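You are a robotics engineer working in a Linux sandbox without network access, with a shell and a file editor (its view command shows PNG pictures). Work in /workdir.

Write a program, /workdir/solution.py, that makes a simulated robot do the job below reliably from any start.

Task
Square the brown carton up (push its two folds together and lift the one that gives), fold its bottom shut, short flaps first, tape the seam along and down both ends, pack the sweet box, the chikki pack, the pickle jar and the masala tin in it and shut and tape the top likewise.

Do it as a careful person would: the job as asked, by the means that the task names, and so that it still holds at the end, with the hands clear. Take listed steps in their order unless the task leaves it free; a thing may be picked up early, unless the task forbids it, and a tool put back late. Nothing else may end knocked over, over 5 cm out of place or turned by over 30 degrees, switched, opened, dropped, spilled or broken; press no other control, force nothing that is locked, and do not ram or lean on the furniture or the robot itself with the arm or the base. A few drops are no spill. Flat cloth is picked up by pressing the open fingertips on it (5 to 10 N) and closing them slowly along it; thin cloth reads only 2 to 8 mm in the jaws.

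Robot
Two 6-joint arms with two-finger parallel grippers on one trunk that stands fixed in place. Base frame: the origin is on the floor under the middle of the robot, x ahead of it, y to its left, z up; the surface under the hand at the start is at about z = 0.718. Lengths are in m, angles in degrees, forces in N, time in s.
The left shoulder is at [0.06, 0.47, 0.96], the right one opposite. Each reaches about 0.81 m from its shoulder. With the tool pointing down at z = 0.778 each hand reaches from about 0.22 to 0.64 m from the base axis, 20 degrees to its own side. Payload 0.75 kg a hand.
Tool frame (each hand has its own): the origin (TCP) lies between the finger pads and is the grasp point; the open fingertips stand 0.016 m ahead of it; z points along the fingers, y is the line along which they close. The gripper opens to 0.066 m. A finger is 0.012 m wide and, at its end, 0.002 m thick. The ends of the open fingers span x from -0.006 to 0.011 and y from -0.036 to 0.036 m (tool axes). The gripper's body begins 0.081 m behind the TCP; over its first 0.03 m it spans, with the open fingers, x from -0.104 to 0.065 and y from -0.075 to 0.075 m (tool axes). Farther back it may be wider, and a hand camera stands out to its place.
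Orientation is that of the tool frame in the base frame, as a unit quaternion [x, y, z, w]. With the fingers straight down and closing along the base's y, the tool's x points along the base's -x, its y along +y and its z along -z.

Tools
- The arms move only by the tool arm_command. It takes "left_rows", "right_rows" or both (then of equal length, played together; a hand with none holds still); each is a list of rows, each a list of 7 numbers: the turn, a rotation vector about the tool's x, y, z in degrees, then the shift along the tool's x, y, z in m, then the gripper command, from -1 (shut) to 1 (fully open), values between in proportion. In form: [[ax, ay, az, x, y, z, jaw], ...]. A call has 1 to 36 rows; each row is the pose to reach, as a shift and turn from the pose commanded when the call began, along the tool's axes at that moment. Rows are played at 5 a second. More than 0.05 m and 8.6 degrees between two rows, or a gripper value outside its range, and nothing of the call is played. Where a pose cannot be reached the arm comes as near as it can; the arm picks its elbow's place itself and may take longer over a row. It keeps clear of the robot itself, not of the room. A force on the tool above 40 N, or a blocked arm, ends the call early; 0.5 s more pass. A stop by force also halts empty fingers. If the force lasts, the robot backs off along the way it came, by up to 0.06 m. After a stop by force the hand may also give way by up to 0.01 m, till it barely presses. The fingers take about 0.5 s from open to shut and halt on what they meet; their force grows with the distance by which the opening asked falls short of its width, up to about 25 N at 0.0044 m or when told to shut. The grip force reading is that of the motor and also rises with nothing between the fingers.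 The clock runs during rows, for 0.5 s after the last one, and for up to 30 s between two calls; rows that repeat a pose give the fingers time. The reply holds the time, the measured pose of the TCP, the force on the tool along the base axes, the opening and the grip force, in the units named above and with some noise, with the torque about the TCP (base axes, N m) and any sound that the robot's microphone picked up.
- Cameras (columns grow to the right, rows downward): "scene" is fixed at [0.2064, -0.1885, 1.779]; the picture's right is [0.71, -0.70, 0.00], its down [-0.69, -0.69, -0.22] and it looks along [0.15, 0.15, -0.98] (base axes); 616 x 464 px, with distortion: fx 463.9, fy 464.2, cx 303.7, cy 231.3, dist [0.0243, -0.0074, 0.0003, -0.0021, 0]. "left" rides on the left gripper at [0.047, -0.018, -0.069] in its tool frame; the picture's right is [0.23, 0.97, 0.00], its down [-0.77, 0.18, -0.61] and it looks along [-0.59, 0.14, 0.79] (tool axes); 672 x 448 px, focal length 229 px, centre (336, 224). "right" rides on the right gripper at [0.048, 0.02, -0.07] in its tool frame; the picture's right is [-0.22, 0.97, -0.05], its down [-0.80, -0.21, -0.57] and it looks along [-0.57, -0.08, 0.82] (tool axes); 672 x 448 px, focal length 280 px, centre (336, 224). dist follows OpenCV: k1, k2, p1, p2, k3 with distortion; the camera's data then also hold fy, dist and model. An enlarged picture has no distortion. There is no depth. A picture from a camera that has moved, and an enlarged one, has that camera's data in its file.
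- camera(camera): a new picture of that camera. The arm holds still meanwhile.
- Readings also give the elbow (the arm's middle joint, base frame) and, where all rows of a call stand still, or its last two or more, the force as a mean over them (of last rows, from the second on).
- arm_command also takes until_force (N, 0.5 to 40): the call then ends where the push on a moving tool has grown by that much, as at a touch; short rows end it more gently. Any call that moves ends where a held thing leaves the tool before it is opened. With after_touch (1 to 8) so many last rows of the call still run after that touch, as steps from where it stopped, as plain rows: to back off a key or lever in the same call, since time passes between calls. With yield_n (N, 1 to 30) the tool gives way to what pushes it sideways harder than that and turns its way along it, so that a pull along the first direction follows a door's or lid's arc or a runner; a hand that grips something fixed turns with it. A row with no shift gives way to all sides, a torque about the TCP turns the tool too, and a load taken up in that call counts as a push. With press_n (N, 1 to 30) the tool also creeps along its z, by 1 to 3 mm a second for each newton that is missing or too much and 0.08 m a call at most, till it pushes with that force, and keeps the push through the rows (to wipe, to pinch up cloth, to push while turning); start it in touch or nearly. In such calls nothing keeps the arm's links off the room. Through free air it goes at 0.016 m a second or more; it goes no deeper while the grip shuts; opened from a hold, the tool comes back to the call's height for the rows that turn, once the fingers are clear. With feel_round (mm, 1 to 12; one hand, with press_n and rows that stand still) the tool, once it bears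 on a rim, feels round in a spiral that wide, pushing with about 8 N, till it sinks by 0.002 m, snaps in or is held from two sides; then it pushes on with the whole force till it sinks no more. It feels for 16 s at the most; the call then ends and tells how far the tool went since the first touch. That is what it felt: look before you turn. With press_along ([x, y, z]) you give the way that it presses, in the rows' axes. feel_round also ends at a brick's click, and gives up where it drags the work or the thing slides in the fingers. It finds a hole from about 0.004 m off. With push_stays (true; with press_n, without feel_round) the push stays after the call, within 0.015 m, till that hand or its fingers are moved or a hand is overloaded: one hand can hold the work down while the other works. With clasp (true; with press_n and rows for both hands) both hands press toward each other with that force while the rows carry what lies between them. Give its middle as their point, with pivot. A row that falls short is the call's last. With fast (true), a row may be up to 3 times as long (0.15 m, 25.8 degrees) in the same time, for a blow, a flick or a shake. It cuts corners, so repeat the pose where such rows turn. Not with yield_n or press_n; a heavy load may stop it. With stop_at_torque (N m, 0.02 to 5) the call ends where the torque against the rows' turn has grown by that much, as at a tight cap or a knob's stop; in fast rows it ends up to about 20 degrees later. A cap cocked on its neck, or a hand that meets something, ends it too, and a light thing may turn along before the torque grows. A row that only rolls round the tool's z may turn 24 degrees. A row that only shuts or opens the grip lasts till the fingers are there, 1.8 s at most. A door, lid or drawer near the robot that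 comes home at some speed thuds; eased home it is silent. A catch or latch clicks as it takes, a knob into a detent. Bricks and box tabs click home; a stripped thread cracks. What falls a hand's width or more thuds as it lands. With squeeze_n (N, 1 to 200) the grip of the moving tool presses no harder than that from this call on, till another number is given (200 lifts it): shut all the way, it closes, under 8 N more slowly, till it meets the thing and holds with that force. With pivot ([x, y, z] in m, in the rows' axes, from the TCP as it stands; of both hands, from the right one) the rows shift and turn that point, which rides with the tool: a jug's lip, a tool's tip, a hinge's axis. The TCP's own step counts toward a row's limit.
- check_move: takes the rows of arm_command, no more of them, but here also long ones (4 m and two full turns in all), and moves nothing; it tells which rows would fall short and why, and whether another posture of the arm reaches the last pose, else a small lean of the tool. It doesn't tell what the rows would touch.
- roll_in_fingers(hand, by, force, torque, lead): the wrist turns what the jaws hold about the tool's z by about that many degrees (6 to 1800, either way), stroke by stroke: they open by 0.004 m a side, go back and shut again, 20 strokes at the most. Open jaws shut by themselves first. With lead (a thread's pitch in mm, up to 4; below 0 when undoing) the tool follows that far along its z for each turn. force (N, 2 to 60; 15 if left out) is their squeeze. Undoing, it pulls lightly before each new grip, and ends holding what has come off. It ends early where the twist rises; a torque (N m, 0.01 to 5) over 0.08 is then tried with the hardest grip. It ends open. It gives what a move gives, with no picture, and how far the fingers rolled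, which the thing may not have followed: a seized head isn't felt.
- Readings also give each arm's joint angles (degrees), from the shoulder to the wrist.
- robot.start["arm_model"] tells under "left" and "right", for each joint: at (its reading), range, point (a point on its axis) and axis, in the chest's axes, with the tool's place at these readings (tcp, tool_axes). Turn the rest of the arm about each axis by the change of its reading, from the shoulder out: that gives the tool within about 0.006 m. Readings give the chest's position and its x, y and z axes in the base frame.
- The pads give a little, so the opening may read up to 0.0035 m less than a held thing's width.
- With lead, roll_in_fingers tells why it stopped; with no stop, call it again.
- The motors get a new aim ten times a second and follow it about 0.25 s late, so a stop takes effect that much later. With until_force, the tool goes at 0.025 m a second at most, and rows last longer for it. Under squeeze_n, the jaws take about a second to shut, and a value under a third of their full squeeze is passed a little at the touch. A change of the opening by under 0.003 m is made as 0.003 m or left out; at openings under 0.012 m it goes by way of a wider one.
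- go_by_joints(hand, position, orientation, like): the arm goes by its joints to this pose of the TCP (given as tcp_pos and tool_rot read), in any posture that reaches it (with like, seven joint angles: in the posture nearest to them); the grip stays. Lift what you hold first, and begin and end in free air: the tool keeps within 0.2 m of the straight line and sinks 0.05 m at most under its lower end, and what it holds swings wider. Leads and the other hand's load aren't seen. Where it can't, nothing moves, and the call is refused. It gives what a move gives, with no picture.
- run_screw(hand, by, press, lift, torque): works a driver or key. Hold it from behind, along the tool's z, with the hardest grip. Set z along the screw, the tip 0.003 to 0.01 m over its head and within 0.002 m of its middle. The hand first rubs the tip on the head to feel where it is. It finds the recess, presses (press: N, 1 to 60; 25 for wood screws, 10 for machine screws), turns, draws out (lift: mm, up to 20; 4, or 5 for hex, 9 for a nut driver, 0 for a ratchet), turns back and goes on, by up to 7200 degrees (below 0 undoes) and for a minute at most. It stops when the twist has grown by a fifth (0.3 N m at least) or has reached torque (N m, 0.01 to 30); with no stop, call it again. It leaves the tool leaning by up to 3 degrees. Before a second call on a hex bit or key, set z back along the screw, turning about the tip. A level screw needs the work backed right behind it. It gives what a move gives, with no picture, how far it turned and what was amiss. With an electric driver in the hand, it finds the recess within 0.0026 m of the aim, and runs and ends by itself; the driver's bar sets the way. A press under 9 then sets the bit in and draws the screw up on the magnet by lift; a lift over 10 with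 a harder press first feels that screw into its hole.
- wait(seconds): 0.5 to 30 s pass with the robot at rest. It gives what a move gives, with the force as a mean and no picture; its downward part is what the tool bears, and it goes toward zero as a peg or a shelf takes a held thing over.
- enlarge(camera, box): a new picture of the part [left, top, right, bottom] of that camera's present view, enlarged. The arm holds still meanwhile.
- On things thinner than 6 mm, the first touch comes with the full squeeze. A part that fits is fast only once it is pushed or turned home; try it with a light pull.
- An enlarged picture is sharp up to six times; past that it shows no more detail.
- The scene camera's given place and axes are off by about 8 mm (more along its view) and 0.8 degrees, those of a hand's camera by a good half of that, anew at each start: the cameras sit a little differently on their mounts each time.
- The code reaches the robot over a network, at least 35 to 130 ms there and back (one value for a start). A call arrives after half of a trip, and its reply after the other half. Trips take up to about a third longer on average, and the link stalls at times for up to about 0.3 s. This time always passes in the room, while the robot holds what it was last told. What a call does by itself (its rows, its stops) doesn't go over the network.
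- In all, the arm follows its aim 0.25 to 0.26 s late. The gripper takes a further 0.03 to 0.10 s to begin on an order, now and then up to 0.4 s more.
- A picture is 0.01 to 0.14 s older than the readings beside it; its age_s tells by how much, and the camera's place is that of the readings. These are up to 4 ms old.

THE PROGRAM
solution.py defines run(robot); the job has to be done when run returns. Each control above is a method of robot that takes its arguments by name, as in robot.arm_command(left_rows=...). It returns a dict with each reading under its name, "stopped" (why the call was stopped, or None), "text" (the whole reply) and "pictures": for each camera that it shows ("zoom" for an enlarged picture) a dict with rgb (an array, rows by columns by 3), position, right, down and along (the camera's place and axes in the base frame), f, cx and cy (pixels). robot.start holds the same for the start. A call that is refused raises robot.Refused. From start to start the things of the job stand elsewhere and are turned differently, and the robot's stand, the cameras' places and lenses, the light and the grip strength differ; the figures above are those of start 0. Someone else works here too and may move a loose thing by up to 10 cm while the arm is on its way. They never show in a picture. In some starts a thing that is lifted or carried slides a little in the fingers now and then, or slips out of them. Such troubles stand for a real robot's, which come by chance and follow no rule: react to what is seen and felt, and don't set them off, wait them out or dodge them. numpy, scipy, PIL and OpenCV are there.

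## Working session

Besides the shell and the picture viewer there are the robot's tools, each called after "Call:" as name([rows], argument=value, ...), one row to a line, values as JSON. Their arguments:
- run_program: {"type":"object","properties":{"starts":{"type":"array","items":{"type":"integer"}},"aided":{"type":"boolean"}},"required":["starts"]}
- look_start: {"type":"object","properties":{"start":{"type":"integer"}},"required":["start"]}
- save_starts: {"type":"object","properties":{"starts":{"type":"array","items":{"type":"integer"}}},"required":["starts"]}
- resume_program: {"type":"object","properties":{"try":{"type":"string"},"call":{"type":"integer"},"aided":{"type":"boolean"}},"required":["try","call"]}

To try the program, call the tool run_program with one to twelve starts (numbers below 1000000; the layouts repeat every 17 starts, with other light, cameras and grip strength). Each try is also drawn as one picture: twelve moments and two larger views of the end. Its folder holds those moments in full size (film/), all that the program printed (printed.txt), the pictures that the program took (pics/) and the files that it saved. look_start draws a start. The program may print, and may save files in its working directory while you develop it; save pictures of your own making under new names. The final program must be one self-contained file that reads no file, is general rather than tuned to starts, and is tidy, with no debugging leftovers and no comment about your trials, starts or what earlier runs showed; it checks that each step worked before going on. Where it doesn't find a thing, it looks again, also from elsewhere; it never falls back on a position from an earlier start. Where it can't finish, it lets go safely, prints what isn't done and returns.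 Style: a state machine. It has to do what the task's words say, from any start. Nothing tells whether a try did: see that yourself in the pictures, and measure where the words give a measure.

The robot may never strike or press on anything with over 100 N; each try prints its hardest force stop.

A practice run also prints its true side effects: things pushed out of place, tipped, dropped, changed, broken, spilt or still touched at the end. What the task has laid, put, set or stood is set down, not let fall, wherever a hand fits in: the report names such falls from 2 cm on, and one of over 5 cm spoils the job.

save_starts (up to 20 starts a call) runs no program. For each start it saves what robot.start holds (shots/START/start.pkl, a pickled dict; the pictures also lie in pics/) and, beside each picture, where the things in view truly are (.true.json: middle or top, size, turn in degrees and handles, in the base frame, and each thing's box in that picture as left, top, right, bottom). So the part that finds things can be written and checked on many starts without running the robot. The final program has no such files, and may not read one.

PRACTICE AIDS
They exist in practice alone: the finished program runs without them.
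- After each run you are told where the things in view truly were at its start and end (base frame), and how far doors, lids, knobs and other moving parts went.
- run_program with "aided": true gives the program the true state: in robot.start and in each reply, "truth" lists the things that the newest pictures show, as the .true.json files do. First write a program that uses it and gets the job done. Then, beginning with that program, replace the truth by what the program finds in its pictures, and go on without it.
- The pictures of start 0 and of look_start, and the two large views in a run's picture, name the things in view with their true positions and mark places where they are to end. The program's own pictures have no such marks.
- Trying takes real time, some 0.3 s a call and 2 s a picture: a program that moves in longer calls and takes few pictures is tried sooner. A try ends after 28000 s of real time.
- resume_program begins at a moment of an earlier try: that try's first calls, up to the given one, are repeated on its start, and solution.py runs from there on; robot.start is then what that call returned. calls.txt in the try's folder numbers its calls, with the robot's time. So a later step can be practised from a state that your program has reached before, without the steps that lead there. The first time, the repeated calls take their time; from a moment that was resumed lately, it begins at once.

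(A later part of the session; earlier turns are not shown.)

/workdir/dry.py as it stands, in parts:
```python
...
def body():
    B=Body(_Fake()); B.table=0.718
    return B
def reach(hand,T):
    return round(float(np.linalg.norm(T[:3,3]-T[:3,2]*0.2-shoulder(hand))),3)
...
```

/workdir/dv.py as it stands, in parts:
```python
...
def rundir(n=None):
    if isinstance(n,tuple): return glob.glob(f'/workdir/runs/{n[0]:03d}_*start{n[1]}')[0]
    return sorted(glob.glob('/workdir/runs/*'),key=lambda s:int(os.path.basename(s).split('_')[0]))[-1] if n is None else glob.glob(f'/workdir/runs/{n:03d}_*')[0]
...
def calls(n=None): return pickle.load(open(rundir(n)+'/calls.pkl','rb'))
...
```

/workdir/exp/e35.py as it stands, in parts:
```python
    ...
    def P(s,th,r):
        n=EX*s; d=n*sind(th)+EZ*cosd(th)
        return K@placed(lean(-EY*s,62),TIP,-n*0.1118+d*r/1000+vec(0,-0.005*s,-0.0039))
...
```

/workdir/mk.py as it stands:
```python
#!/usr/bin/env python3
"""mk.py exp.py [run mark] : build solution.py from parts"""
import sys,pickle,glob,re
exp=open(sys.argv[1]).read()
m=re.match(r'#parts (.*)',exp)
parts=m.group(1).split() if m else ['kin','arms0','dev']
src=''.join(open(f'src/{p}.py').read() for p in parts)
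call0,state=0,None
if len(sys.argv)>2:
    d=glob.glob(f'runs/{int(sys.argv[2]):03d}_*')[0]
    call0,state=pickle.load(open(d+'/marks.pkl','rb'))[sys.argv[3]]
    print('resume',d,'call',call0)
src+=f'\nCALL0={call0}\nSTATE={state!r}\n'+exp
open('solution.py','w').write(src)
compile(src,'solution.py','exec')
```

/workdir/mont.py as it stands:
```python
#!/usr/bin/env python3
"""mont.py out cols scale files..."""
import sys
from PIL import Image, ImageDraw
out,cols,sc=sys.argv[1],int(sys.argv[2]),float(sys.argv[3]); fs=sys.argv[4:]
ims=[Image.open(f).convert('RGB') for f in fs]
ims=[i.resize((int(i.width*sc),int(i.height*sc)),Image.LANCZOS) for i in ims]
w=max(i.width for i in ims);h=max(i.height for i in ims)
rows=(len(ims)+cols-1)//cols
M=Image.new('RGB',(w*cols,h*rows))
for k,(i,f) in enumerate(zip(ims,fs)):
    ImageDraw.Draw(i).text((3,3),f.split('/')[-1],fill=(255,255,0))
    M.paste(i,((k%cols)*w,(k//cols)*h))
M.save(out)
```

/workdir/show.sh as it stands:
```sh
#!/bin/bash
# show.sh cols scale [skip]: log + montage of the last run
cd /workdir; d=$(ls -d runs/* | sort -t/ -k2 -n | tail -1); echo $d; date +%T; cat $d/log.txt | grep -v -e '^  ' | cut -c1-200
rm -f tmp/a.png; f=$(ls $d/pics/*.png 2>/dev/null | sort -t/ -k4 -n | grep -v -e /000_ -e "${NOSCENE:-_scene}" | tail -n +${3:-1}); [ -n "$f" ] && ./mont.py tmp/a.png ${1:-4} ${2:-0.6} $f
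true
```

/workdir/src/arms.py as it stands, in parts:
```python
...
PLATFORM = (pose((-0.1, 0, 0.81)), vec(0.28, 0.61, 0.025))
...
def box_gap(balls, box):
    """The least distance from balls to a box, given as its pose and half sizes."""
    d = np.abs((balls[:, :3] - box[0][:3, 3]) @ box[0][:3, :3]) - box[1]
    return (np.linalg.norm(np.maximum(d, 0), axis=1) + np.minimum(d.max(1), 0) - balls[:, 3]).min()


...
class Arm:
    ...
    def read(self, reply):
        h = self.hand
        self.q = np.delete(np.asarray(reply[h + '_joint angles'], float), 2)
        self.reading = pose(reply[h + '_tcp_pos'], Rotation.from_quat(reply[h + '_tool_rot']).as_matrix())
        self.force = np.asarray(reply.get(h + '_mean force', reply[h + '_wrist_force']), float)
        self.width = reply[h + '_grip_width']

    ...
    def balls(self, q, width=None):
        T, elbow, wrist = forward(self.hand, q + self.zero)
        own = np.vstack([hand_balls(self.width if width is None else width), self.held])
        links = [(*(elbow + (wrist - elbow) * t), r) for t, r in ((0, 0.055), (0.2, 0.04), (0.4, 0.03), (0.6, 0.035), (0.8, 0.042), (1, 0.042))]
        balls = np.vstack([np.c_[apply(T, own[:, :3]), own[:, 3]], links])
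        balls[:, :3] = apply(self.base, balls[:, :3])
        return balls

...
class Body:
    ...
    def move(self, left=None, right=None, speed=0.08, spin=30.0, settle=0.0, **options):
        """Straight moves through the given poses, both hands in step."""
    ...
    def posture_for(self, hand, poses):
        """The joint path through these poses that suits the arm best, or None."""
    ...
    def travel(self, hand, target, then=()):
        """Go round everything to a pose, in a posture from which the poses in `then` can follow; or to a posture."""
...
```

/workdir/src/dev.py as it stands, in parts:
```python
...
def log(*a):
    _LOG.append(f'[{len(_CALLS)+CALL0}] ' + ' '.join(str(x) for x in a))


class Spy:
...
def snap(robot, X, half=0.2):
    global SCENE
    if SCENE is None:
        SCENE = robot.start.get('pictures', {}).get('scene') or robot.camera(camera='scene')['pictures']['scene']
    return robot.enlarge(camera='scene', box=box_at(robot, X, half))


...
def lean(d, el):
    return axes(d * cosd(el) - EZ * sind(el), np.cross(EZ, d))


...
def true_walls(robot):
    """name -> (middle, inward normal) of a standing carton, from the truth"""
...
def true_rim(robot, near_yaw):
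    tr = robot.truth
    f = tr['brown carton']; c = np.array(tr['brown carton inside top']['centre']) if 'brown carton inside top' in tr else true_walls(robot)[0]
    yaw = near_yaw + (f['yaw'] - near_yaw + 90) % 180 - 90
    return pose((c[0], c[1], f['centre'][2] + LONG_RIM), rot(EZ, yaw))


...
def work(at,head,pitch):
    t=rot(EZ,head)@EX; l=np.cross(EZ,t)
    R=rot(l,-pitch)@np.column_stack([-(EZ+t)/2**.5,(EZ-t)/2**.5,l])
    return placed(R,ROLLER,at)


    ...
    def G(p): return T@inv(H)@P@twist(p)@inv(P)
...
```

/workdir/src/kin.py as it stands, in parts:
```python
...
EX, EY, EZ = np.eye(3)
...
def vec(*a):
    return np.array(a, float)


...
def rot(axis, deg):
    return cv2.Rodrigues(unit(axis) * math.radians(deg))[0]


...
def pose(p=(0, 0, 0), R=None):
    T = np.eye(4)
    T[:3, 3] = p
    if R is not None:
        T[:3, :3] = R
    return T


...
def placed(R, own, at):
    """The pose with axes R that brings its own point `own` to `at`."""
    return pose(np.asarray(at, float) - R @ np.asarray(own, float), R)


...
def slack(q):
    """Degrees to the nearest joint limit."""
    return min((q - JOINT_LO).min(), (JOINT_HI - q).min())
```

```bash
cd /workdir; cat exp/e35.py exp/e25.py exp/e31.py exp/e32.py; sed -n 150,160p src/dev.py
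```

```text
#parts kin vis arms dev devcal
def main(robot):
    cal=CAL[2]; B,(K,H,G)=dev_body(robot,cal); zt=B.table
    def rim(K):
        if robot.fresh: K=true_rim(robot,-10)
        B.things['carton']=(K@pose((0,0,-0.018)),vec(0.115,0.08,0.095)); B.things['flaps']=(K,vec(0.11,0.155,0.02)); return K
    K=rim(K); K2=pose((0.41,-0.07,K[2,3]),rot(EZ,-16))
    def C(K,s,y): return K@placed(lean(-EY*s,22),TIP,(0,s*y,-0.063))
    for h in HANDS:
        s=SIDE[h]; B.grip(h,OPEN); B.travel(h,C(K,s,0.18),[C(K,s,0.0787),C(K2,s,0.0787)]); B.settle(h)
    B.move(left=C(K,1,0.084),right=C(K,-1,0.084),settle=0.002); stat(B,'near')
    for h in HANDS: B[h].push=(-SIDE[h]*K[:3,1]*6,TIP)
    B.move(left=C(K,1,0.0787),right=C(K,-1,0.0787),speed=0.01); stat(B,'clasp')
    B.move(left=C(K2,1,0.0787),right=C(K2,-1,0.0787),speed=0.04); stat(B,'slid')
    for h in HANDS: B[h].push=(0*EZ,TIP)
    B.move(left=C(K2,1,0.18),right=C(K2,-1,0.18)); K=rim(K2)
    def P(s,th,r):
        n=EX*s; d=n*sind(th)+EZ*cosd(th)
        return K@placed(lean(-EY*s,62),TIP,-n*0.1118+d*r/1000+vec(0,-0.005*s,-0.0039))
    steps=[(-15,105),(-22,58),(0,55),(25,55),(50,55),(75,55),(95,55),(115,55)]
    for h in HANDS:
        B.grip(h,0); B.travel(h,P(SIDE[h],*steps[0]),[P(SIDE[h],*a) for a in steps]); B.settle(h)
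    for a in steps[1:]:
        for h in HANDS: B[h].push=(K[:3,:3]@(SIDE[h]*EX*cosd(a[0])-EZ*sind(a[0]))*(3 if a[0]>=0 else 0),TIP)
        B.move(left=P(1,*a),right=P(-1,*a),speed=0.03,spin=20); stat(B,a)
    for h in HANDS: B[h].push=(0*EZ,TIP)
    for a in [(80,55),(50,58),(20,110)]:
        B.move(left=P(1,*a),right=P(-1,*a),speed=0.05,spin=20); stat(B,a)
    B.move(left=shifted(B['left'].aim,vec(0,0.2,0)))
    K=rim(K); dmark('short',B,(K,H,G))
    def A(z,el=45): return K@placed(rot(EX,15)@lean(EX,el)@rot(EZ,180),CO,(0.075,-0.04,z/1000))
    B.travel('right',A(100),[A(0)]); B.move(right=A(40),settle=0.002)
    for z,f in ((25,0),(15,4),(5,8),(-3,10),(-9,12)):
        B['right'].push=(-EZ*f,vec(-0.055,0,-0.04)); B.move(right=A(z),speed=0.03); stat(B,z)
    snap(robot,K[:3,3]); dmark('hold',B,(K,H,G))
#parts kin vis arms dev devcal
def main(robot):
    cal=CAL[2]; B,ex=dev_body(robot,cal); zt=B.table
    K0=true_rim(robot,-89)
    B.things['carton']=(K0@pose((0,0,-LONG_RIM)),vec(0.115,0.08,0.131))
    def P(s,X,z): return K0@placed(axes(EY*sind(10)-EZ*cosd(10),-EX),TIP,(-s*(0.1118-X/1000),0.026,z/1000-0.0039))
    for h,s in (('left',1),('right',-1)):
        B.grip(h,0.045); B.travel(h,P(s,14,105)); B.settle(h)
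    for X,z in ((14,20),(14,-10),(10,-22),(3,-27)):
        for h in HANDS: B[h].push=(-EZ*(3 if z<0 else 0),TIP)
        B.move(left=P(1,X,z),right=P(-1,X,z),speed=0.04); stat(B,z)
    for h in HANDS: B.grip(h,0); stat(B,(B['left'].width,B['right'].width))
    for h in HANDS: B.grip(h,0.045)
    for h in HANDS: B[h].push=(0*EZ,TIP)
    B.move(left=[P(1,14,-10),P(1,14,105)],right=[P(-1,14,-10),P(-1,14,105)],speed=0.05); stat(B,'free')
    B.move(left=P(1,-150,120))
    K=pose((0.38,-0.09,K0[2,3]),rot(EZ,-15))
    def G(d): return placed(axes(-EZ,EY),TIP,(0,-0.0775,FLAP-d))
    way=[K0@G(-0.03),K0@G(0.055),shifted(K0@G(0.055),EZ*0.008),shifted(K@G(0.055),EZ*0.008),K@G(0.055),K@G(-0.03)]
    B.grip('right',0.04); B.travel('right',way[0],way[1:]); B.settle('right')
    B.move(right=way[1],speed=0.05); B.grip('right',0); stat(B,'pinched')
    B.move(right=way[2:5],speed=0.05); stat(B,'turned'); B.grip('right',0.04); B.move(right=way[5]); stat(B,'free')
    if robot.fresh: K=true_rim(robot,-15); log(K[:3,3])
    B.things['carton']=(K@pose((0,0,-LONG_RIM)),vec(0.115,0.08,0.131))
    def P(s,X,z,el,*_):
        n=-EY*s
        return K@placed(lean(n,el),vec(0.0093,0,0.016),-n*0.0769+n*X/1000+EZ*z/1000)
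    steps=[(-12,105,-17,0),(22,89,-17,0),(42,76,-17,5),(58,58,-17,6),(68,40,-10,6),(70,24,3,6),(64,12,12,6),(55,2,20,8),(50,0,25,9),(45,25,30,2),(35,70,30,0)]
    for h,s in (('left',1),('right',-1)):
        B.grip(h,0.066); B.travel(h,P(s,*steps[0]),[P(s,*a) for a in steps]); B.settle(h)
    for a in steps[1:]:
        for h in HANDS: B[h].push=(-EZ*a[3],TIP)
        B.move(left=P(1,*a),right=P(-1,*a),speed=0.03,spin=20); stat(B,a)
    B.move(left=P(1,0,110,30),right=P(-1,0,110,30))
    K=true_rim(robot,-15); B.things['carton']=(K@pose((0,0,-LONG_RIM-0.012)),vec(0.115,0.08,0.12))
    g=robot.truth['red tape gun']; R=rot(EZ,g['yaw']); G=pose(vec(*g['centre'][:2],zt)-R@vec(-0.0365,-0.0087,0),R)
    def hold(el): return placed(lean(EX,el)@rot(EZ,180),(0.004,0,0.006),(-0.069,-0.024,0.018))
    H=hold(46); T=G@H
    W=work(vec(0.51,-0.2,zt+0.2),164,20)@H
    way=[shifted(T,EZ*0.07-R@EX*0.005),shifted(T,-R@EX*0.005),T,shifted(T,EZ*0.04),shifted(T,EZ*0.1)]
    B.grip('right',OPEN); B.travel('right',way[0],way[1:]); B.settle('right'); log(robot.thing('red tape gun'))
    box=B.things.pop('red tape gun')
    B.move(right=way[1:3],speed=0.05); rp(B,'right'); B.grip('right',0); rp(B,'right'); gun_in_hand(B,H)
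    B['right'].weight=(3.0,apply(inv(H),(-0.01,-0.01,0.029)))
    B.move(right=way[3],speed=0.03); gun_in_hand(B,H); B.move(right=way[4]); gun_in_hand(B,H); B.rest(3); rp(B,'right'); gun_in_hand(B,H)
    B['right'].held=np.c_[apply(inv(H),[(0,0,0.029),(0.09,-0.05,0.029)]),(0.06,0.04)]
    B.travel('right',W); rp(B,'right'); gun_in_hand(B,H)
    H=placed(lean(EX,39)@rot(EZ,180),(0.004,0,0.006),(-0.0715,-0.026,0.018))
    def L(y,z,el,*_): return K@placed(lean(-EY,el)@rot(EZ,180),CO,(-0.03,y/1000,z/1000))
    steps=[(-32,75,17,0),(-32,52,17,2),(-28,35,17,5),(-18,18,19,7),(-10,2,23,10)]
    B.travel('left',L(*steps[0]),[L(*a) for a in steps]); B.settle('left')
    for a in steps[1:]:
        B['left'].push=(-EZ*a[3],TIP); B.move(left=L(*a),speed=0.03); stat(B,a)
    K=true_rim(robot,-15); log(K[:3,3]); dmark('held',B,(K,H,G))
#parts kin vis arms dev devcal
def main(robot):
    cal=CAL[2]; B,(K,H,G)=dev_body(robot,cal); zt=B.table
    def W(x,z,pitch,fx,fz,yaw=0): return K@work(vec(x/1000,0,z/1000),180+yaw,pitch)@H
    def L(y,z,el,*_): return K@placed(lean(-EY,el)@rot(EZ,180),CO,(-0.03,y/1000,z/1000))
    def go(*a,speed=0.02,settle=0):
        B['right'].push=(K[:3,:3]@vec(a[3],0,a[4]),apply(inv(H),ROLLER))
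        B.move(right=W(*a),speed=speed,spin=20,settle=settle); r=B['right']; g=robot.truth['red tape gun']
        log(a,(apply(inv(K)@r.tool@inv(H),ROLLER)*1000).round(),g['tilt'],(apply(inv(K),g['centre'])*1000).round(),r.width,robot.thing('brown carton')[12:-24])
    go(150,10,25,0,0); go(140,-55,40,0,0)
    if robot.fresh: H=true_hold(B,H)
    go(130,-55,42,0,0)
    for z in (-55,-36,-20,-4): go(126,z,42,-11,0)
    for a in [(134,-4,40,0,0),(130,24,35,0,0),(104,24,33,0,0)]: go(*a)
    H=true_hold(B,H); go(104,18,33,0,0,settle=0.0015); robot.camera(camera='left')
    for x in (104,95,85,75,65,55,45): go(x,14,33,0,-7)
    robot.camera(camera='left')
    B['left'].push=(0*EZ,TIP); B.move(left=[L(-5,15,25),L(50,15,30)],speed=0.04); stat(B,'lifted')
    B['left'].push=(-10*EZ,TIP); B.move(left=L(50,2,35),speed=0.03); stat(B,'pressed')
    for a in [(0,14,33,0,-7),(-50,14,28,0,-7),(-104,14,22,0,-7),(-104,24,20,0,0),(-134,24,-10,0,0),(-134,-8,-30,0,0)]: go(*a)
    H=true_hold(B,H); go(-131,-8,-30,0,0,settle=0.0015)
    for z in (-8,-16,-24,-32,-40,-48,-56): go(-126,z,-30,8,0)
    dmark('end',B,(K,H,G))
    for p in (-20,-10,0,10,20,30): go(-126,-56,p,9,0)
    for a in [(-126,-66,30,8,0),(-126,-76,30,8,0),(-145,-76,30,0,0),(-160,-76,30,0,0),(-160,0,25,0,0),(-160,60,25,0,0)]: go(*a)
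    B['left'].push=(0*EZ,TIP); B.move(left=shifted(B['left'].aim,vec(0,0.05,0.08)))
    B.travel('right',work(vec(0.4,-0.4,zt+0.25),164,20)@H)
    look_from(B,'left',apply(K,(0.18,0.17,0.05)),apply(K,(0.11,0,-0.03)))
    look_from(B,'left',apply(K,(-0.22,0.12,0.1)),apply(K,(-0.11,0,-0.03)))
    dmark('cut',B,(K,H,G))
#parts kin vis arms dev devcal
def main(robot):
    cal=CAL[2]; B,(K,H,G)=dev_body(robot,cal); zt=B.table
    T=G@H
    B.travel('right',shifted(T,EZ*0.08),[T]); H=true_hold(B,H) if robot.fresh else H; T=G@H
    B.move(right=shifted(T,EZ*0.015),settle=0.002); B.move(right=T,speed=0.02)
    B['right'].weight=(0,TIP); B['right'].held=np.zeros((0,4)); B.press('right',0*EZ); log(robot.thing('red tape gun'))
    B.grip('right',OPEN); B.move(right=shifted(T,EZ*0.08)); log(robot.thing('red tape gun'))
    B.things['red tape gun']=(G@pose((-0.0365,-0.0087,0.029)),vec(0.153,0.063,0.029))
    K=true_rim(robot,-15); B.things['carton']=(K@pose((0,0,-0.093)),vec(0.115,0.08,0.095))
    C=K@pose((0,0,-0.084)); C2=pose((0.39,0.1,zt+0.086),rot(EZ,-5))
    def P(C,s,y,roll): return C@pose(R=rot(EY,roll))@placed(axes(-EY*s,EZ*s),TIP,(0,s*y,0))
    def way(s): 
        U=pose((*C[:2,3],zt+0.175),C[:3,:3]); V=pose((*C2[:2,3],zt+0.175),C2[:3,:3])
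        return [P(C,s,0.11,0),P(C,s,0.083,0),P(C,s,0.0787,0),P(U,s,0.0787,0)]+[P(blend(U,V,k/6),s,0.0787,ROLL*k/6) for k in range(1,7)]+[P(C2,s,0.0787,ROLL),P(C2,s,0.12,ROLL)]
    ROLL=-180
    W={h:way(SIDE[h]) for h in HANDS}
    for h in HANDS:
        B.grip(h,0.03); B.travel(h,W[h][0],W[h][1:]); B.settle(h)
    def go(i,**k):
        B.move(left=W['left'][i],right=W['right'][i],**k); stat(B,i); log(B['left'].q.round(),B['right'].q.round())
    go(1,speed=0.04,settle=0.002)
    for h in HANDS: B[h].push=(-SIDE[h]*C[:3,1]*6,TIP)
    go(2,speed=0.01)
    for i in range(3,11):
        go(i,speed=0.05,spin=20)
    for h in HANDS: B[h].push=(0*EZ,TIP)
    go(11,speed=0.03)
    snap(robot,C2[:3,3]); dmark('over',B,(K,H,G))
        out[k] = (P[k] + EZ * (LONG_RIM if k in 'FB' else SHORT_RIM), n)
    return c, out


def hand_parts(width, cam=(0.05, 0.0, -0.069)):
    P = {}
    for s, nm in ((1, '+'), (-1, '-')):
        tip = block((-0.0011, 0.0093), (0, 0.002), (0.016,)); mid = block((-0.0165, 0.0204), (0.004, 0.0224), (-0.034,)); root = block((-0.028, 0.028), (0.007, 0.0265), (-0.057, -0.075))
        P['tip' + nm] = (np.vstack([tip, mid]) + (0, width / 2, 0)) * (1, s, 1)
        P['root' + nm] = (np.vstack([root, mid]) + (0, width / 2, 0)) * (1, s, 1)
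    P['rail'] = block((-0.038, 0.032), (-0.075, 0.075), (-0.078, -0.105))
```

```bash
cd /workdir && cat exp/e33.py exp/e34.py exp/e20.py; ./show.sh 3 0.6
```

```text
#parts kin vis arms dev devcal
def main(robot):
    cal=CAL[2]; B,(K,H,G)=dev_body(robot,cal); zt=B.table
    K=true_rim(robot,-5); K[:2,3]=true_walls(robot)[0][:2]; B.things['carton']=(K@pose((0,0,-0.018)),vec(0.115,0.08,0.095))
    def P(s,th,r,lam=15):
        n=-EY*s; d=n*sind(th)+EZ*cosd(th)
        return K@placed(lean(n,90-lam)@rot(EZ,180),TIP,-n*0.0769+d*r/1000)
    steps=[(12,105,25),(15,55,25),(-10,55,22),(-35,55,15),(-60,55,10),(-80,55,10),(-100,55,10),(-115,55,15),(-125,55,15),(-135,55,20),(-145,55,20)]
    for h in HANDS:
        B.grip(h,OPEN); B.travel(h,P(SIDE[h],*steps[0]),[P(SIDE[h],*a) for a in steps]); B.settle(h)
    for a in steps[1:]:
        for h in HANDS: B[h].push=(K[:3,:3]@(SIDE[h]*EY*cosd(a[0])+EZ*sind(a[0]))*(6 if a[0]<0 else 0),TIP)
        B.move(left=P(1,*a),right=P(-1,*a),speed=0.03,spin=20); stat(B,a)
    for h in HANDS: B[h].push=(0*EZ,TIP)
    for a in [(-120,55,15),(-90,55,10),(-60,55,10),(-35,120,15)]:
        B.move(left=P(1,*a),right=P(-1,*a),speed=0.05,spin=20); stat(B,a)
    snap(robot,K[:3,3]); dmark('splayed',B,(K,H,G))
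#parts kin vis arms dev devcal
def main(robot):
    cal=CAL[2]; B,(K,H,G)=dev_body(robot,cal); zt=B.table
    B.move(right=shifted(B['right'].aim,vec(-0.03,-0.22,0.03)))
    for n in ('sweet box','chikki pack','pickle jar','masala tin'):
        t=robot.truth[n]; B.things[n]=(pose(t['centre'],rot(EZ,t['yaw'])),np.array(t['size'])/2)
    hs=robot.truth['sweet box']['size'][2]
    for n,x,y,z,off in (('sweet box',-0.048,0,0.007,0.015),('masala tin',0.048,-0.035,0.007,0),('pickle jar',0.048,0.035,0.007,0),('chikki pack',-0.048,0,0.007+hs,0.005)):
        t=robot.truth[n]; h=t['size'][2]; log(t)
        K=true_rim(robot,-5); K[:2,3]=true_walls(robot)[0][:2]; F=pose((*K[:2,3],zt),K[:3,:3])
        B.things['carton']=(K@pose((0,0,-0.018)),vec(0.115,0.08,0.095)); B.things['flaps']=(K,vec(0.11,0.155,0.02))
        Hg=placed(axes(-EZ,EY),TIP,(off,0,h-0.018))
        yaws=[t['yaw'],t['yaw']+180] if 'box' in n or 'pack' in n else [0,-30,30]
        def aim(t): return min((pose((*t['centre'][:2],zt),rot(EZ,a))@Hg for a in yaws),key=lambda T:min([abs(q[5]) for q in B['left'].solutions(T) if q[4]>0],default=999))
        best=aim(t); B.grip('left',OPEN); B.travel('left',shifted(best,EZ*0.05),[best]); B.settle('left'); B.things.pop(n)
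        robot.camera(camera='left'); best=aim(robot.truth[n]); B.move(left=shifted(best,EZ*0.05),settle=0.002); B.move(left=best,speed=0.04,settle=0.002); w=B.grip('left',0,10); rp(B,'left')
        B['left'].weight=(1.5,TIP)
        B.move(left=shifted(best,EZ*0.07),speed=0.05); rp(B,'left'); log(robot.thing(n))
        B['left'].held=np.c_[apply(inv(Hg),[(-0.03,0,h/2),(0.03,0,h/2)]),(0.04,0.04)]
        def P(x,z): return F@pose((x,y,z+0.002),rot(EY,-10*np.sign(x))@rot(EZ,-90))@Hg
        B.travel('left',P(x*0.75,0.23),[P(x,z)]); B.move(left=P(x*0.75,0.12),settle=0.0015); log(robot.thing(n))
        for p in (P(x*0.75,0.05),P(x,0.05),P(x,z+0.004),P(x,z-0.002)):
            B.move(left=p,speed=0.04); log(robot.thing(n),(apply(inv(F),robot.truth[n]['centre'])*1000).round())
        B['left'].weight=(0,TIP); B['left'].held=np.zeros((0,4))
        B.grip('left',min(w+0.01,OPEN)); B.move(left=P(x,z+0.022),speed=0.04); B.move(left=[P(x*0.75,0.07),P(x*0.75,0.2)]); stat(B,'out'); log(robot.thing(n),(apply(inv(F),robot.truth[n]['centre'])*1000).round())
    robot.camera(camera='left')
    B.move(left=shifted(B['left'].aim,vec(0,0.2,0)))
    snap(robot,K[:3,3]); dmark('packed',B,(K,H,G))
#parts kin vis arms dev devcal
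def main(robot):
    cal=CAL[2]; B,ex=dev_body(robot,cal)
    def st(t): log(t,robot.angles(),robot.thing('brown carton')[12:-16],[((B[h].tool-B[h].aim)[:3,3]*1000).round().astype(int).tolist() for h in HANDS])
    c,W=true_walls(robot)
    x=rot(EZ,-88)@EX
    def P(s,X,z,el,*_):
        n=x*s
        return placed(lean(n,el),vec(0.0093,0,0.016),c-n*0.112+EZ*0.0518+n*X/1000+EZ*z/1000)
    steps=[(-12,105,-17,0),(22,89,-17,0),(42,76,-17,4),(58,58,-17,4),(68,40,-10,4),(72,24,3,4),(66,12,12,4),(55,2,20,5),(45,-2,30,5),(45,25,30,2),(35,70,30,0),(45,40,20,3),(48,15,20,5),(45,-2,30,5),(42,-10,38,6),(37,-18,46,7),(30,-24,55,8),(24,-28,62,8),(40,0,45,2),(40,30,35,0),(30,70,30,0)]
    for h,s in (('left',1),('right',-1)):
        B.grip(h,0.066); B.travel(h,P(s,*steps[0]),[P(s,*a) for a in steps]); B.settle(h)
    for a in steps[1:]:
        for h in HANDS: B[h].push=(-EZ*a[3],TIP)
        B.move(left=P(1,*a),right=P(-1,*a),speed=0.03,spin=20); st(a)
        if a[1]==-28: snap(robot,c)
        if a is steps[8]: dmark('held',B,c)
    B.move(left=P(1,0,110,40),right=P(-1,0,110,40)); snap(robot,c)
    dmark('short',B,c)
runs/057_start2
11:34:06
[377] near BBF=90 BTF=-76 FBF=90 FTF=-78 LBF=90 LW=88 RBF=90  c=[0.384, 0.025, 0.769] yaw=175.0 tilt=90  [[0, 0, 0], [0, 1, 0]]
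[378] clasp BBF=90 BTF=-76 FBF=90 FTF=-78 LBF=90 LW=88 RBF=90  c=[0.384, 0.025, 0.769] yaw=175.0 tilt=90  [[3, 1, 0], [1, -1, -1]]
[379] slid BBF=90 BTF=-76 FBF=90 FTF=-78 LBF=90 LW=88 RBF=90  c=[0.346, -0.129, 0.769] yaw=164.0 tilt=90  [[5, 3, 2], [-1, 2, 1]]
[387] (-22, 58) BBF=90 BTF=-76 FBF=90 FTF=-78 LBF=90 LW=88 RBF=90  c=[0.346, -0.129, 0.769] yaw=164.0 tilt=90  [[-2, 0, 1], [1, 1, 1]]
[388] (0, 55) BBF=90 BTF=-76 FBF=90 FTF=-78 LBF=90 LTF=11 LW=88 RBF=90 RTF=9  c=[0.346, -0.13, 0.769] yaw=164.0 tilt=90  [[-1, 1, 1], [1, 1, -1]]
[389] (25, 55) BBF=90 BTF=-76 FBF=90 FTF=-78 LBF=90 LTF=28 LW=88 RBF=90 RTF=27  c=[0.346, -0.13, 0.769] yaw=164.0 tilt=90  [[-1, 2, -1], [2, -1, -1]]
[390] (50, 55) BBF=90 BTF=-76 FBF=90 FTF=-78 LBF=90 LTF=51 LW=88 RBF=90 RTF=50  c=[0.346, -0.13, 0.769] yaw=164.0 tilt=90  [[-4, 1, -2], [4, -2, 2]]
[391] (75, 55) BBF=90 BTF=-76 FBF=90 FTF=-78 LBF=90 LTF=80 LW=88 RBF=90 RTF=78  c=[0.346, -0.13, 0.769] yaw=164.0 tilt=90  [[-4, 1, -3], [2, -1, -1]]
[392] (95, 55) BBF=90 BTF=-76 FBF=90 FTF=-78 LBF=90 LTF=100 LW=88 RBF=90 RTF=99  c=[0.346, -0.13, 0.769] yaw=164.0 tilt=90  [[-3, -1, -2], [2, -1, 0]]
[393] (115, 55) BBF=90 BTF=-76 FBF=90 FTF=-78 LBF=90 LTF=120 LW=88 RBF=90 RTF=119  c=[0.346, -0.13, 0.769] yaw=164.0 tilt=90  [[-2, -1, -1], [0, -1, -1]]
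[394] (80, 55) BBF=90 BTF=-76 FBF=90 FTF=-78 LBF=90 LTF=84 LW=88 RBF=90 RTF=82  c=[0.346, -0.13, 0.769] yaw=164.0 tilt=90  [[-2, 0, 0], [0, 0, 0]]
[395] (50, 58) BBF=90 BTF=-76 FBF=90 FTF=-78 LBF=90 LTF=61 LW=88 RBF=90 RTF=61  c=[0.346, -0.13, 0.769] yaw=164.0 tilt=90  [[0, 1, 0], [-1, 0, -2]]
[396] (20, 110) BBF=90 BTF=-76 FBF=90 FTF=-78 LBF=90 LTF=61 LW=88 RBF=90 RTF=61  c=[0.346, -0.13, 0.769] yaw=164.0 tilt=90  [[-1, 1, -1], [-1, -1, -2]]
[398] MARK short
[401] 25 BBF=90 BTF=-76 FBF=90 FTF=-78 LBF=90 LTF=61 LW=88 RBF=90 RTF=61  c=[0.346, -0.13, 0.769] yaw=164.0 tilt=90  [[0, 0, -2], [-2, 0, 0]]
[402] 15 BBF=90 BTF=-76 FBF=90 FTF=-78 LBF=90 LTF=74 LW=88 RBF=90 RTF=62  c=[0.346, -0.13, 0.769] yaw=164.0 tilt=90  [[0, 0, -2], [-3, -1, -6]]
[403] 5 BBF=90 BTF=-76 FBF=90 FTF=-78 LBF=90 LTF=91 LW=88 RBF=90 RTF=81  c=[0.346, -0.13, 0.769] yaw=164.0 tilt=90  [[0, 0, -2], [-3, -2, -8]]
[404] -3 BBF=90 BTF=-76 FBF=90 FTF=-78 LBF=90 LTF=103 LW=88 RBF=90 RTF=98  c=[0.346, -0.13, 0.769] yaw=164.0 tilt=90  [[0, 0, -2], [-3, -2, -9]]
[405] -9 BBF=90 BTF=-76 FBF=90 FTF=-78 LBF=90 LTF=111 LW=88 RBF=90 RTF=110  c=[0.346, -0.13, 0.769] yaw=164.0 tilt=90  [[0, 0, -2], [-4, -3, -10]]
[408] MARK hold
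```

View /workdir/tmp/a.png

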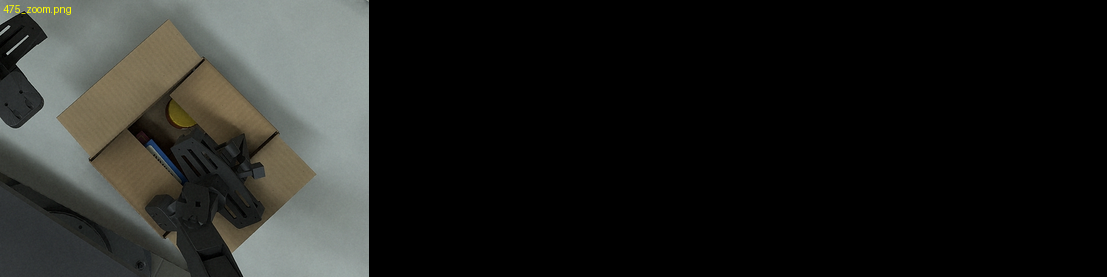

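```bash
cd /workdir && cat > tmp/t.py <<'E'
from dv import *
C=calls(57)
for i,(n,kw,r) in enumerate(C[:12]):
    if 'left_tcp_pos' in r: print(370+i+1,n,r['left_tcp_pos'],r['right_tcp_pos'],[ (t['name'][6:],t['centre']) for t in r.get('truth',[]) if 'wall' in t['name'] or t['name'] in('brown carton','brown carton inside top')] if i in(6,8) else '')
import pickle
st=pickle.loads(pickle.load(open(rundir(56)+'/marks.pkl','rb'))['packed'][1]); print(st[2][0])
E
python3 tmp/t.py
```

```text
371 arm_command [0.3577, 0.292, 0.9379] [0.3414, -0.2692, 0.9701] 
372 arm_command [0.3983, 0.2962, 0.7662] [0.3414, -0.2692, 0.9701] 
373 arm_command [0.3984, 0.2961, 0.7663] [0.3414, -0.2692, 0.9701] 
374 arm_command [0.3984, 0.2961, 0.7662] [0.3816, -0.0975, 0.7706] 
375 arm_command [0.3984, 0.2961, 0.7662] [0.3831, -0.0959, 0.7704] 
376 arm_command [0.3872, 0.2024, 0.7654] [0.391, -0.0034, 0.7719] 
377 arm_command [0.3899, 0.1997, 0.7665] [0.3923, -0.0003, 0.772] [('carton', [0.384, 0.025, 0.769]), ('carton back wall', [0.392, 0.178, 0.769]), ('carton left wall', [0.5, 0.091, 0.769]), ('carton right wall', [0.277, 0.111, 0.769])]
378 arm_command [0.3919, 0.1955, 0.7659] [0.3934, 0.0037, 0.7704] 
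379 arm_command [0.4357, 0.0217, 0.7675] [0.395, -0.1637, 0.7706] [('carton', [0.346, -0.129, 0.769]), ('carton back wall', [0.381, 0.021, 0.769]), ('carton left wall', [0.471, -0.084, 0.769]), ('carton right wall', [0.256, -0.024, 0.769])]
380 arm_command [0.4578, 0.1167, 0.7643] [0.3664, -0.2635, 0.7668] 
381 arm_command [0.4565, 0.1177, 0.7647] [0.3661, -0.264, 0.7668] 
382 arm_command [0.2284, -0.0218, 0.9395] [0.3661, -0.264, 0.7669] 
[[ 0.9962  0.0872  0.      0.3882]
 [-0.0872  0.9962  0.      0.1012]
 [ 0.      0.      1.      0.8247]
 [ 0.      0.      0.      1.    ]]
```

```bash
cd /workdir
cat > tmp/t.py <<'E'
exec(open('/workdir/dry.py').read().split("if __file__")[0])
B=body(); zt=0.711
H=placed(lean(EX,39)@rot(EZ,180),(0.004,0,0.006),(-0.0715,-0.026,0.018))
def path(K,pn):
    S=[(150,10,25),(140,-55,40),(120,-55,42),(120,-4,42),(134,-4,40),(130,24,35),(104,24,33),(104,12,33),(0,12,33),(-50,12,28),(-104,12,22),(-104,24,20),(-134,24,max(pn,-10)),(-134,-8,pn),(-120,-8,pn),(-120,-56,pn),(-126,-56,pn+35)]
    return [K@work(vec(x/1000,0,z/1000),180,p)@H for x,z,p in S]
for hgt,pn in ((0.114,-10),(0.114,-20),(0.114,-30),(0.187,-30)):
  print('rim',hgt,'pitch',pn)
  for x in (0.38,0.41,0.44):
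    for y in (-0.07,-0.03,0.0,0.03):
        row=[]
        for yaw in (-25,-16,-8,0,10,20,30,45):
            K=pose((x,y,zt+hgt),rot(EZ,yaw)); P=path(K,pn); p=B.posture_for('right',P)
            r=max(reach('right',T) for T in P)
            if p is None: row.append(f'{r:.3f} ---------- ')
            else: row.append(f"{r:.3f} s{min(slack(q) for q in p):2.0f} w{min(abs(q[4]) for q in p):2.0f} p{1000*min(box_gap(B['right'].balls(q,0.03),PLATFORM) for q in p):3.0f}")
        print(x,f'{y:5.2f}',' |'.join(row))
E
python3 tmp/t.py
```

```text
rim 0.114 pitch -10
0.38 -0.07 0.505 s35 w34 p 38 |0.531 s39 w26 p 38 |0.554 s34 w19 p 38 |0.577 s28 w13 p 38 |0.604 ----------  |0.630 ----------  |0.653 ----------  |0.682 ---------- 
0.38 -0.03 0.525 s29 w36 p 38 |0.551 s35 w28 p 38 |0.574 s28 w21 p 38 |0.598 s20 w15 p 38 |0.626 ----------  |0.652 ----------  |0.676 ----------  |0.707 ---------- 
0.38  0.00 0.549 s23 w39 p 38 |0.567 s31 w31 p 38 |0.591 s23 w24 p 38 |0.614 ----------  |0.643 ----------  |0.670 ----------  |0.695 ----------  |0.727 ---------- 
0.38  0.03 0.578 s17 w41 p 38 |0.585 s26 w34 p 38 |0.609 ----------  |0.632 ----------  |0.661 ----------  |0.689 ----------  |0.714 ----------  |0.747 ---------- 
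0.41 -0.07 0.529 s36 w32 p 38 |0.555 s34 w23 p 38 |0.578 s27 w17 p 38 |0.601 ----------  |0.628 ----------  |0.653 ----------  |0.676 ----------  |0.704 ---------- 
0.41 -0.03 0.548 s29 w35 p 38 |0.574 s29 w27 p 38 |0.598 s20 w20 p 38 |0.621 ----------  |0.649 ----------  |0.675 ----------  |0.698 ----------  |0.728 ---------- 
0.41  0.00 0.563 s24 w39 p 38 |0.590 s24 w30 p 38 |0.614 ----------  |0.637 ----------  |0.666 ----------  |0.692 ----------  |0.716 ----------  |0.748 ---------- 
0.41  0.03 0.580 s17 w42 p 38 |0.607 ----------  |0.631 ----------  |0.654 ----------  |0.683 ----------  |0.710 ----------  |0.735 ----------  |0.768 ---------- 
0.44 -0.07 0.553 s34 w30 p 38 |0.580 s27 w22 p 38 |0.603 s16 w16 p 38 |0.626 ----------  |0.653 ----------  |0.677 ----------  |0.700 ----------  |0.727 ---------- 
0.44 -0.03 0.571 s30 w34 p 38 |0.598 s20 w26 p 38 |0.622 ----------  |0.645 ----------  |0.673 ----------  |0.698 ----------  |0.721 ----------  |0.751 ---------- 
0.44  0.00 0.587 s24 w37 p 38 |0.613 ----------  |0.637 ----------  |0.660 ----------  |0.689 ----------  |0.715 ----------  |0.739 ----------  |0.769 ---------- 
0.44  0.03 0.603 s17 w41 p 38 |0.629 ----------  |0.653 ----------  |0.677 ----------  |0.706 ----------  |0.733 ----------  |0.757 ----------  |0.789 ---------- 
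rim 0.114 pitch -20
0.38 -0.07 0.505 s26 w34 p -3 |0.531 s35 w32 p -3 |0.554 s34 w26 p -3 |0.577 s28 w17 p -3 |0.604 ----------  |0.630 ----------  |0.653 ----------  |0.682 ---------- 
0.38 -0.03 0.530 s20 w36 p -3 |0.551 s30 w35 p -3 |0.574 s28 w28 p -3 |0.598 s20 w19 p -3 |0.626 ----------  |0.652 ----------  |0.676 ----------  |0.707 ---------- 
0.38  0.00 0.559 s14 w39 p -3 |0.567 s26 w37 p -3 |0.591 s23 w29 p -3 |0.614 ----------  |0.643 ----------  |0.670 ----------  |0.695 ----------  |0.727 ---------- 
0.38  0.03 0.588 s 7 w41 p -3 |0.585 s21 w40 p -3 |0.609 ----------  |0.632 ----------  |0.661 ----------  |0.689 ----------  |0.714 ----------  |0.747 ---------- 
0.41 -0.07 0.529 s27 w35 p -3 |0.555 s34 w31 p -3 |0.578 s27 w22 p -3 |0.601 s18 w13 p -3 |0.628 ----------  |0.653 ----------  |0.676 ----------  |0.704 ---------- 
0.41 -0.03 0.548 s21 w39 p -3 |0.574 s29 w34 p -3 |0.598 s20 w24 p -3 |0.621 ----------  |0.649 ----------  |0.675 ----------  |0.698 ----------  |0.728 ---------- 
0.41  0.00 0.563 s15 w41 p -3 |0.590 s24 w36 p -3 |0.614 ----------  |0.637 ----------  |0.666 ----------  |0.692 ----------  |0.716 ----------  |0.748 ---------- 
0.41  0.03 0.583 s 8 w45 p -3 |0.607 ----------  |0.631 ----------  |0.654 ----------  |0.683 ----------  |0.710 ----------  |0.735 ----------  |0.768 ---------- 
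0.44 -0.07 0.553 s28 w36 p -3 |0.580 s27 w28 p -3 |0.603 s16 w19 p -3 |0.626 ----------  |0.653 ----------  |0.677 ----------  |0.700 ----------  |0.727 ---------- 
0.44 -0.03 0.571 s22 w39 p -3 |0.598 s20 w31 p -3 |0.622 ----------  |0.645 ----------  |0.673 ----------  |0.698 ----------  |0.721 ----------  |0.751 ---------- 
0.44  0.00 0.587 s16 w43 p -3 |0.613 ----------  |0.637 ----------  |0.660 ----------  |0.689 ----------  |0.715 ----------  |0.739 ----------  |0.769 ---------- 
0.44  0.03 0.603 s 9 w47 p -3 |0.629 ----------  |0.653 ----------  |0.677 ----------  |0.706 ----------  |0.733 ----------  |0.757 ----------  |0.789 ---------- 
rim 0.114 pitch -30
0.38 -0.07 0.507 s17 w34 p-46 |0.531 s26 w32 p-46 |0.554 s32 w29 p-46 |0.577 s28 w26 p-46 |0.604 s15 w17 p-46 |0.630 ----------  |0.653 ----------  |0.682 ---------- 
0.38 -0.03 0.545 s11 w36 p-46 |0.551 s21 w35 p-46 |0.574 s28 w31 p-46 |0.598 s20 w27 p-46 |0.626 ----------  |0.652 ----------  |0.676 ----------  |0.707 ---------- 
0.38  0.00 0.574 s 4 w39 p-46 |0.567 s17 w37 p-46 |0.591 s23 w33 p-46 |0.614 ----------  |0.643 ----------  |0.670 ----------  |0.695 ----------  |0.727 ---------- 
0.38  0.03 0.603 ----------  |0.585 s12 w40 p-46 |0.609 ----------  |0.632 ----------  |0.661 ----------  |0.689 ----------  |0.714 ----------  |0.747 ---------- 
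0.41 -0.07 0.529 s18 w35 p-46 |0.555 s26 w32 p-46 |0.578 s27 w28 p-46 |0.601 s18 w23 p-46 |0.628 ----------  |0.653 ----------  |0.676 ----------  |0.704 ---------- 
0.41 -0.03 0.548 s12 w39 p-46 |0.574 s22 w35 p-46 |0.598 s20 w31 p-46 |0.621 ----------  |0.649 ----------  |0.675 ----------  |0.698 ----------  |0.728 ---------- 
0.41  0.00 0.568 s 6 w41 p-46 |0.590 s18 w37 p-46 |0.614 ----------  |0.637 ----------  |0.666 ----------  |0.692 ----------  |0.716 ----------  |0.748 ---------- 
0.41  0.03 0.597 ----------  |0.607 ----------  |0.631 ----------  |0.654 ----------  |0.683 ----------  |0.710 ----------  |0.735 ----------  |0.768 ---------- 
0.44 -0.07 0.553 s19 w36 p-46 |0.580 s27 w32 p-46 |0.603 s16 w28 p-46 |0.626 ----------  |0.653 ----------  |0.677 ----------  |0.700 ----------  |0.727 ---------- 
0.44 -0.03 0.571 s13 w39 p-46 |0.598 s20 w35 p-46 |0.622 ----------  |0.645 ----------  |0.673 ----------  |0.698 ----------  |0.721 ----------  |0.751 ---------- 
0.44  0.00 0.587 s 7 w43 p-46 |0.613 ----------  |0.637 ----------  |0.660 ----------  |0.689 ----------  |0.715 ----------  |0.739 ----------  |0.769 ---------- 
0.44  0.03 0.603 ----------  |0.629 ----------  |0.653 ----------  |0.677 ----------  |0.706 ----------  |0.733 ----------  |0.757 ----------  |0.789 ---------- 
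rim 0.187 pitch -30
0.38 -0.07 0.538 s26 w47 p 27 |0.563 s36 w46 p 27 |0.585 s34 w42 p 27 |0.606 ----------  |0.632 ----------  |0.657 ----------  |0.679 ----------  |0.707 ---------- 
0.38 -0.03 0.557 s19 w50 p 27 |0.582 s31 w48 p 27 |0.604 s18 w43 p 27 |0.626 ----------  |0.653 ----------  |0.678 ----------  |0.701 ----------  |0.731 ---------- 
0.38  0.00 0.576 s13 w52 p 27 |0.597 s26 w50 p 27 |0.620 ----------  |0.642 ----------  |0.670 ----------  |0.695 ----------  |0.719 ----------  |0.750 ---------- 
0.38  0.03 0.605 ----------  |0.614 ----------  |0.637 ----------  |0.659 ----------  |0.687 ----------  |0.714 ----------  |0.738 ----------  |0.770 ---------- 
0.41 -0.07 0.561 s27 w49 p 27 |0.586 s34 w45 p 27 |0.608 ----------  |0.629 ----------  |0.655 ----------  |0.679 ----------  |0.701 ----------  |0.728 ---------- 
0.41 -0.03 0.579 s20 w52 p 27 |0.604 s19 w48 p 27 |0.626 ----------  |0.648 ----------  |0.675 ----------  |0.700 ----------  |0.723 ----------  |0.752 ---------- 
0.41  0.00 0.594 s14 w55 p 27 |0.619 ----------  |0.641 ----------  |0.664 ----------  |0.691 ----------  |0.717 ----------  |0.740 ----------  |0.771 ---------- 
0.41  0.03 0.610 ----------  |0.635 ----------  |0.658 ----------  |0.680 ----------  |0.708 ----------  |0.734 ----------  |0.759 ----------  |0.790 ---------- 
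0.44 -0.07 0.584 s28 w49 p 27 |0.609 ----------  |0.631 ----------  |0.653 ----------  |0.679 ----------  |0.703 ----------  |0.724 ----------  |0.751 ---------- 
0.44 -0.03 0.601 s21 w53 p 27 |0.627 ----------  |0.649 ----------  |0.671 ----------  |0.698 ----------  |0.723 ----------  |0.745 ----------  |0.773 ---------- 
0.44  0.00 0.616 ----------  |0.641 ----------  |0.664 ----------  |0.686 ----------  |0.714 ----------  |0.739 ----------  |0.762 ----------  |0.792 ---------- 
0.44  0.03 0.631 ----------  |0.657 ----------  |0.680 ----------  |0.702 ----------  |0.730 ----------  |0.756 ----------  |0.780 ----------  |0.810 ---------- 
```

```bash
cd /workdir && python3 - <<'E'
a=open('exp/e32.py').read().replace("pose((0.39,0.1,zt+0.086),rot(EZ,-5))","pose((0.39,0.01,zt+0.086),rot(EZ,-20))").replace("snap(robot,C2[:3,3]); ","").replace("; log(B['left'].q.round(),B['right'].q.round())","")
b=open('exp/e33.py').read().split('zt=B.table\n')[1].replace("-5)","-20)").replace("(12,105,25),(15,55,25),(-10,55,22)","(14,105,20),(25,55,20),(-10,55,18)").replace("snap(robot,K[:3,3]); ","")
b=b.replace("K=true_rim(robot,-20); K[:2,3]=true_walls(robot)[0][:2];","K=rim();")
c=open('exp/e34.py').read().split('zt=B.table\n')[1].replace("K=true_rim(robot,-5); K[:2,3]=true_walls(robot)[0][:2];","K=rim();")
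c=c.replace("(('sweet box',-0.048,0,0.007,0.015),('masala tin',0.048,-0.035,0.007,0),('pickle jar',0.048,0.035,0.007,0),('chikki pack',-0.048,0,0.007+hs,0.005))","(('chikki pack',0.055,0,0.007,0.012),('sweet box',-0.009,0,0.005,0.015),('masala tin',0,-0.032,0.005+hs,0),('pickle jar',0,0.032,0.005+hs,0))")
c=c.replace("rot(EY,-10*np.sign(x))","rot(EY,-14*(x>0.03))").replace("; log(t)\n","\n")
a=a.replace("    T=G@H\n","""    T=G@H
    def rim():
        if not robot.fresh: return pose((0.39,0.01,zt+0.114),rot(EZ,-20))
        K=true_rim(robot,-20); K[:2,3]=true_walls(robot)[0][:2]; return K
""",1)
open('exp/e36.py','w').write(a+b+c)
E
./mk.py exp/e36.py 52 cut && python3 dry.py
```

```text
resume runs/052_start2 call 243
  tight right slack 6 elbow 139 platform 0.094 after 
  tight right slack 5 elbow 138 platform 0.09 after 
  tight right slack 5 elbow 138 platform 0.09 after 
  tight right slack 5 elbow 138 platform 0.09 after [243] red tape gun? c=[0.389, -0.396, 1.
  tight right slack 6 elbow 139 platform 0.094 after [243] red tape gun? c=[0.389, -0.396, 1.
  tight left slack 7 elbow 82 platform 0.203 after [243] 9 BBF=90? BTF=6? FBF=90? LBF=98? L
  tight left slack 7 elbow 82 platform 0.204 after [243] 10 BBF=90? BTF=6? FBF=90? LBF=98? 
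  tight left slack 7 elbow 82 platform 0.209 after [243] MARK over
  tight left slack 19 elbow 28 platform 0.214 after [244] chikki pack? c=[0.55, 0.484, 0.725
  tight left slack 8 elbow 48 platform 0.153 after [244] chikki pack? c=[0.55, 0.484, 0.725
  tight left slack 7 elbow 48 platform 0.153 after [244] chikki pack? c=[0.55, 0.484, 0.725
  tight left slack 7 elbow 48 platform 0.153 after [244] chikki pack? c=[0.55, 0.484, 0.725
UNREACHABLE left
0.611 []
0.57 [[56, 60, 51, 0, 69, -54], [56, 60, 51, -180, -69, 126]]
Traceback (most recent call last):
  File "/workdir/dry.py", line 32, in <module>
    try: main(spy); print('dry ok')
         ~~~~^^^^^
  File "<string>", line 946, in main
  File "<string>", line 619, in travel
Trouble: the left hand cannot reach its work

['[245]  L tip [0.442 0.47  0.086] err [0. 0. 0.] [-0.  0. -0.] F [-3.  4.  2.] w 0.0 q [  1  20 113  -1  45 -86]', '[245] sweet box? c=[0.442, 0.485, 0.728] yaw=90.0 tilt=0 z=[0.711, 0.745]']
```

```bash
cd /workdir && python3 - <<'E'
a=open('exp/e36.py').read()
a=a.replace("def P(x,z): return F@pose((x,y,z+0.002)","def P(x,z): return F@pose((x,0.05 if z>0.14 else 0 if z>0.1 else y,z+0.002)")
a=a.replace("B.travel('left',P(x*0.75,0.23),[P(x,z)]); B.move(left=P(x*0.75,0.12)","B.travel('left',P(x*0.5,0.16),[P(x,z)]); B.move(left=P(x*0.75,0.125)")
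a=a.replace("P(x*0.75,0.05),P(x,0.05),","P(x*0.75,z+0.04),P(x,z+0.02),").replace("[P(x*0.75,0.07),P(x*0.75,0.2)]","[P(x*0.75,z+0.04),P(x*0.75,0.125),P(x*0.5,0.16)]")
open('exp/e36.py','w').write(a)
E
./mk.py exp/e36.py 52 cut && python3 dry.py | tail -5
```

```text
resume runs/052_start2 call 243
  tight left slack 7 elbow 82 platform 0.209 after [243] MARK over
  tight left slack 8 elbow 48 platform 0.153 after [244] chikki pack? c=[0.55, 0.484, 0.725
  tight left slack 7 elbow 48 platform 0.153 after [244] chikki pack? c=[0.55, 0.484, 0.725
  tight left slack 7 elbow 48 platform 0.153 after [244] chikki pack? c=[0.55, 0.484, 0.725
dry ok
```

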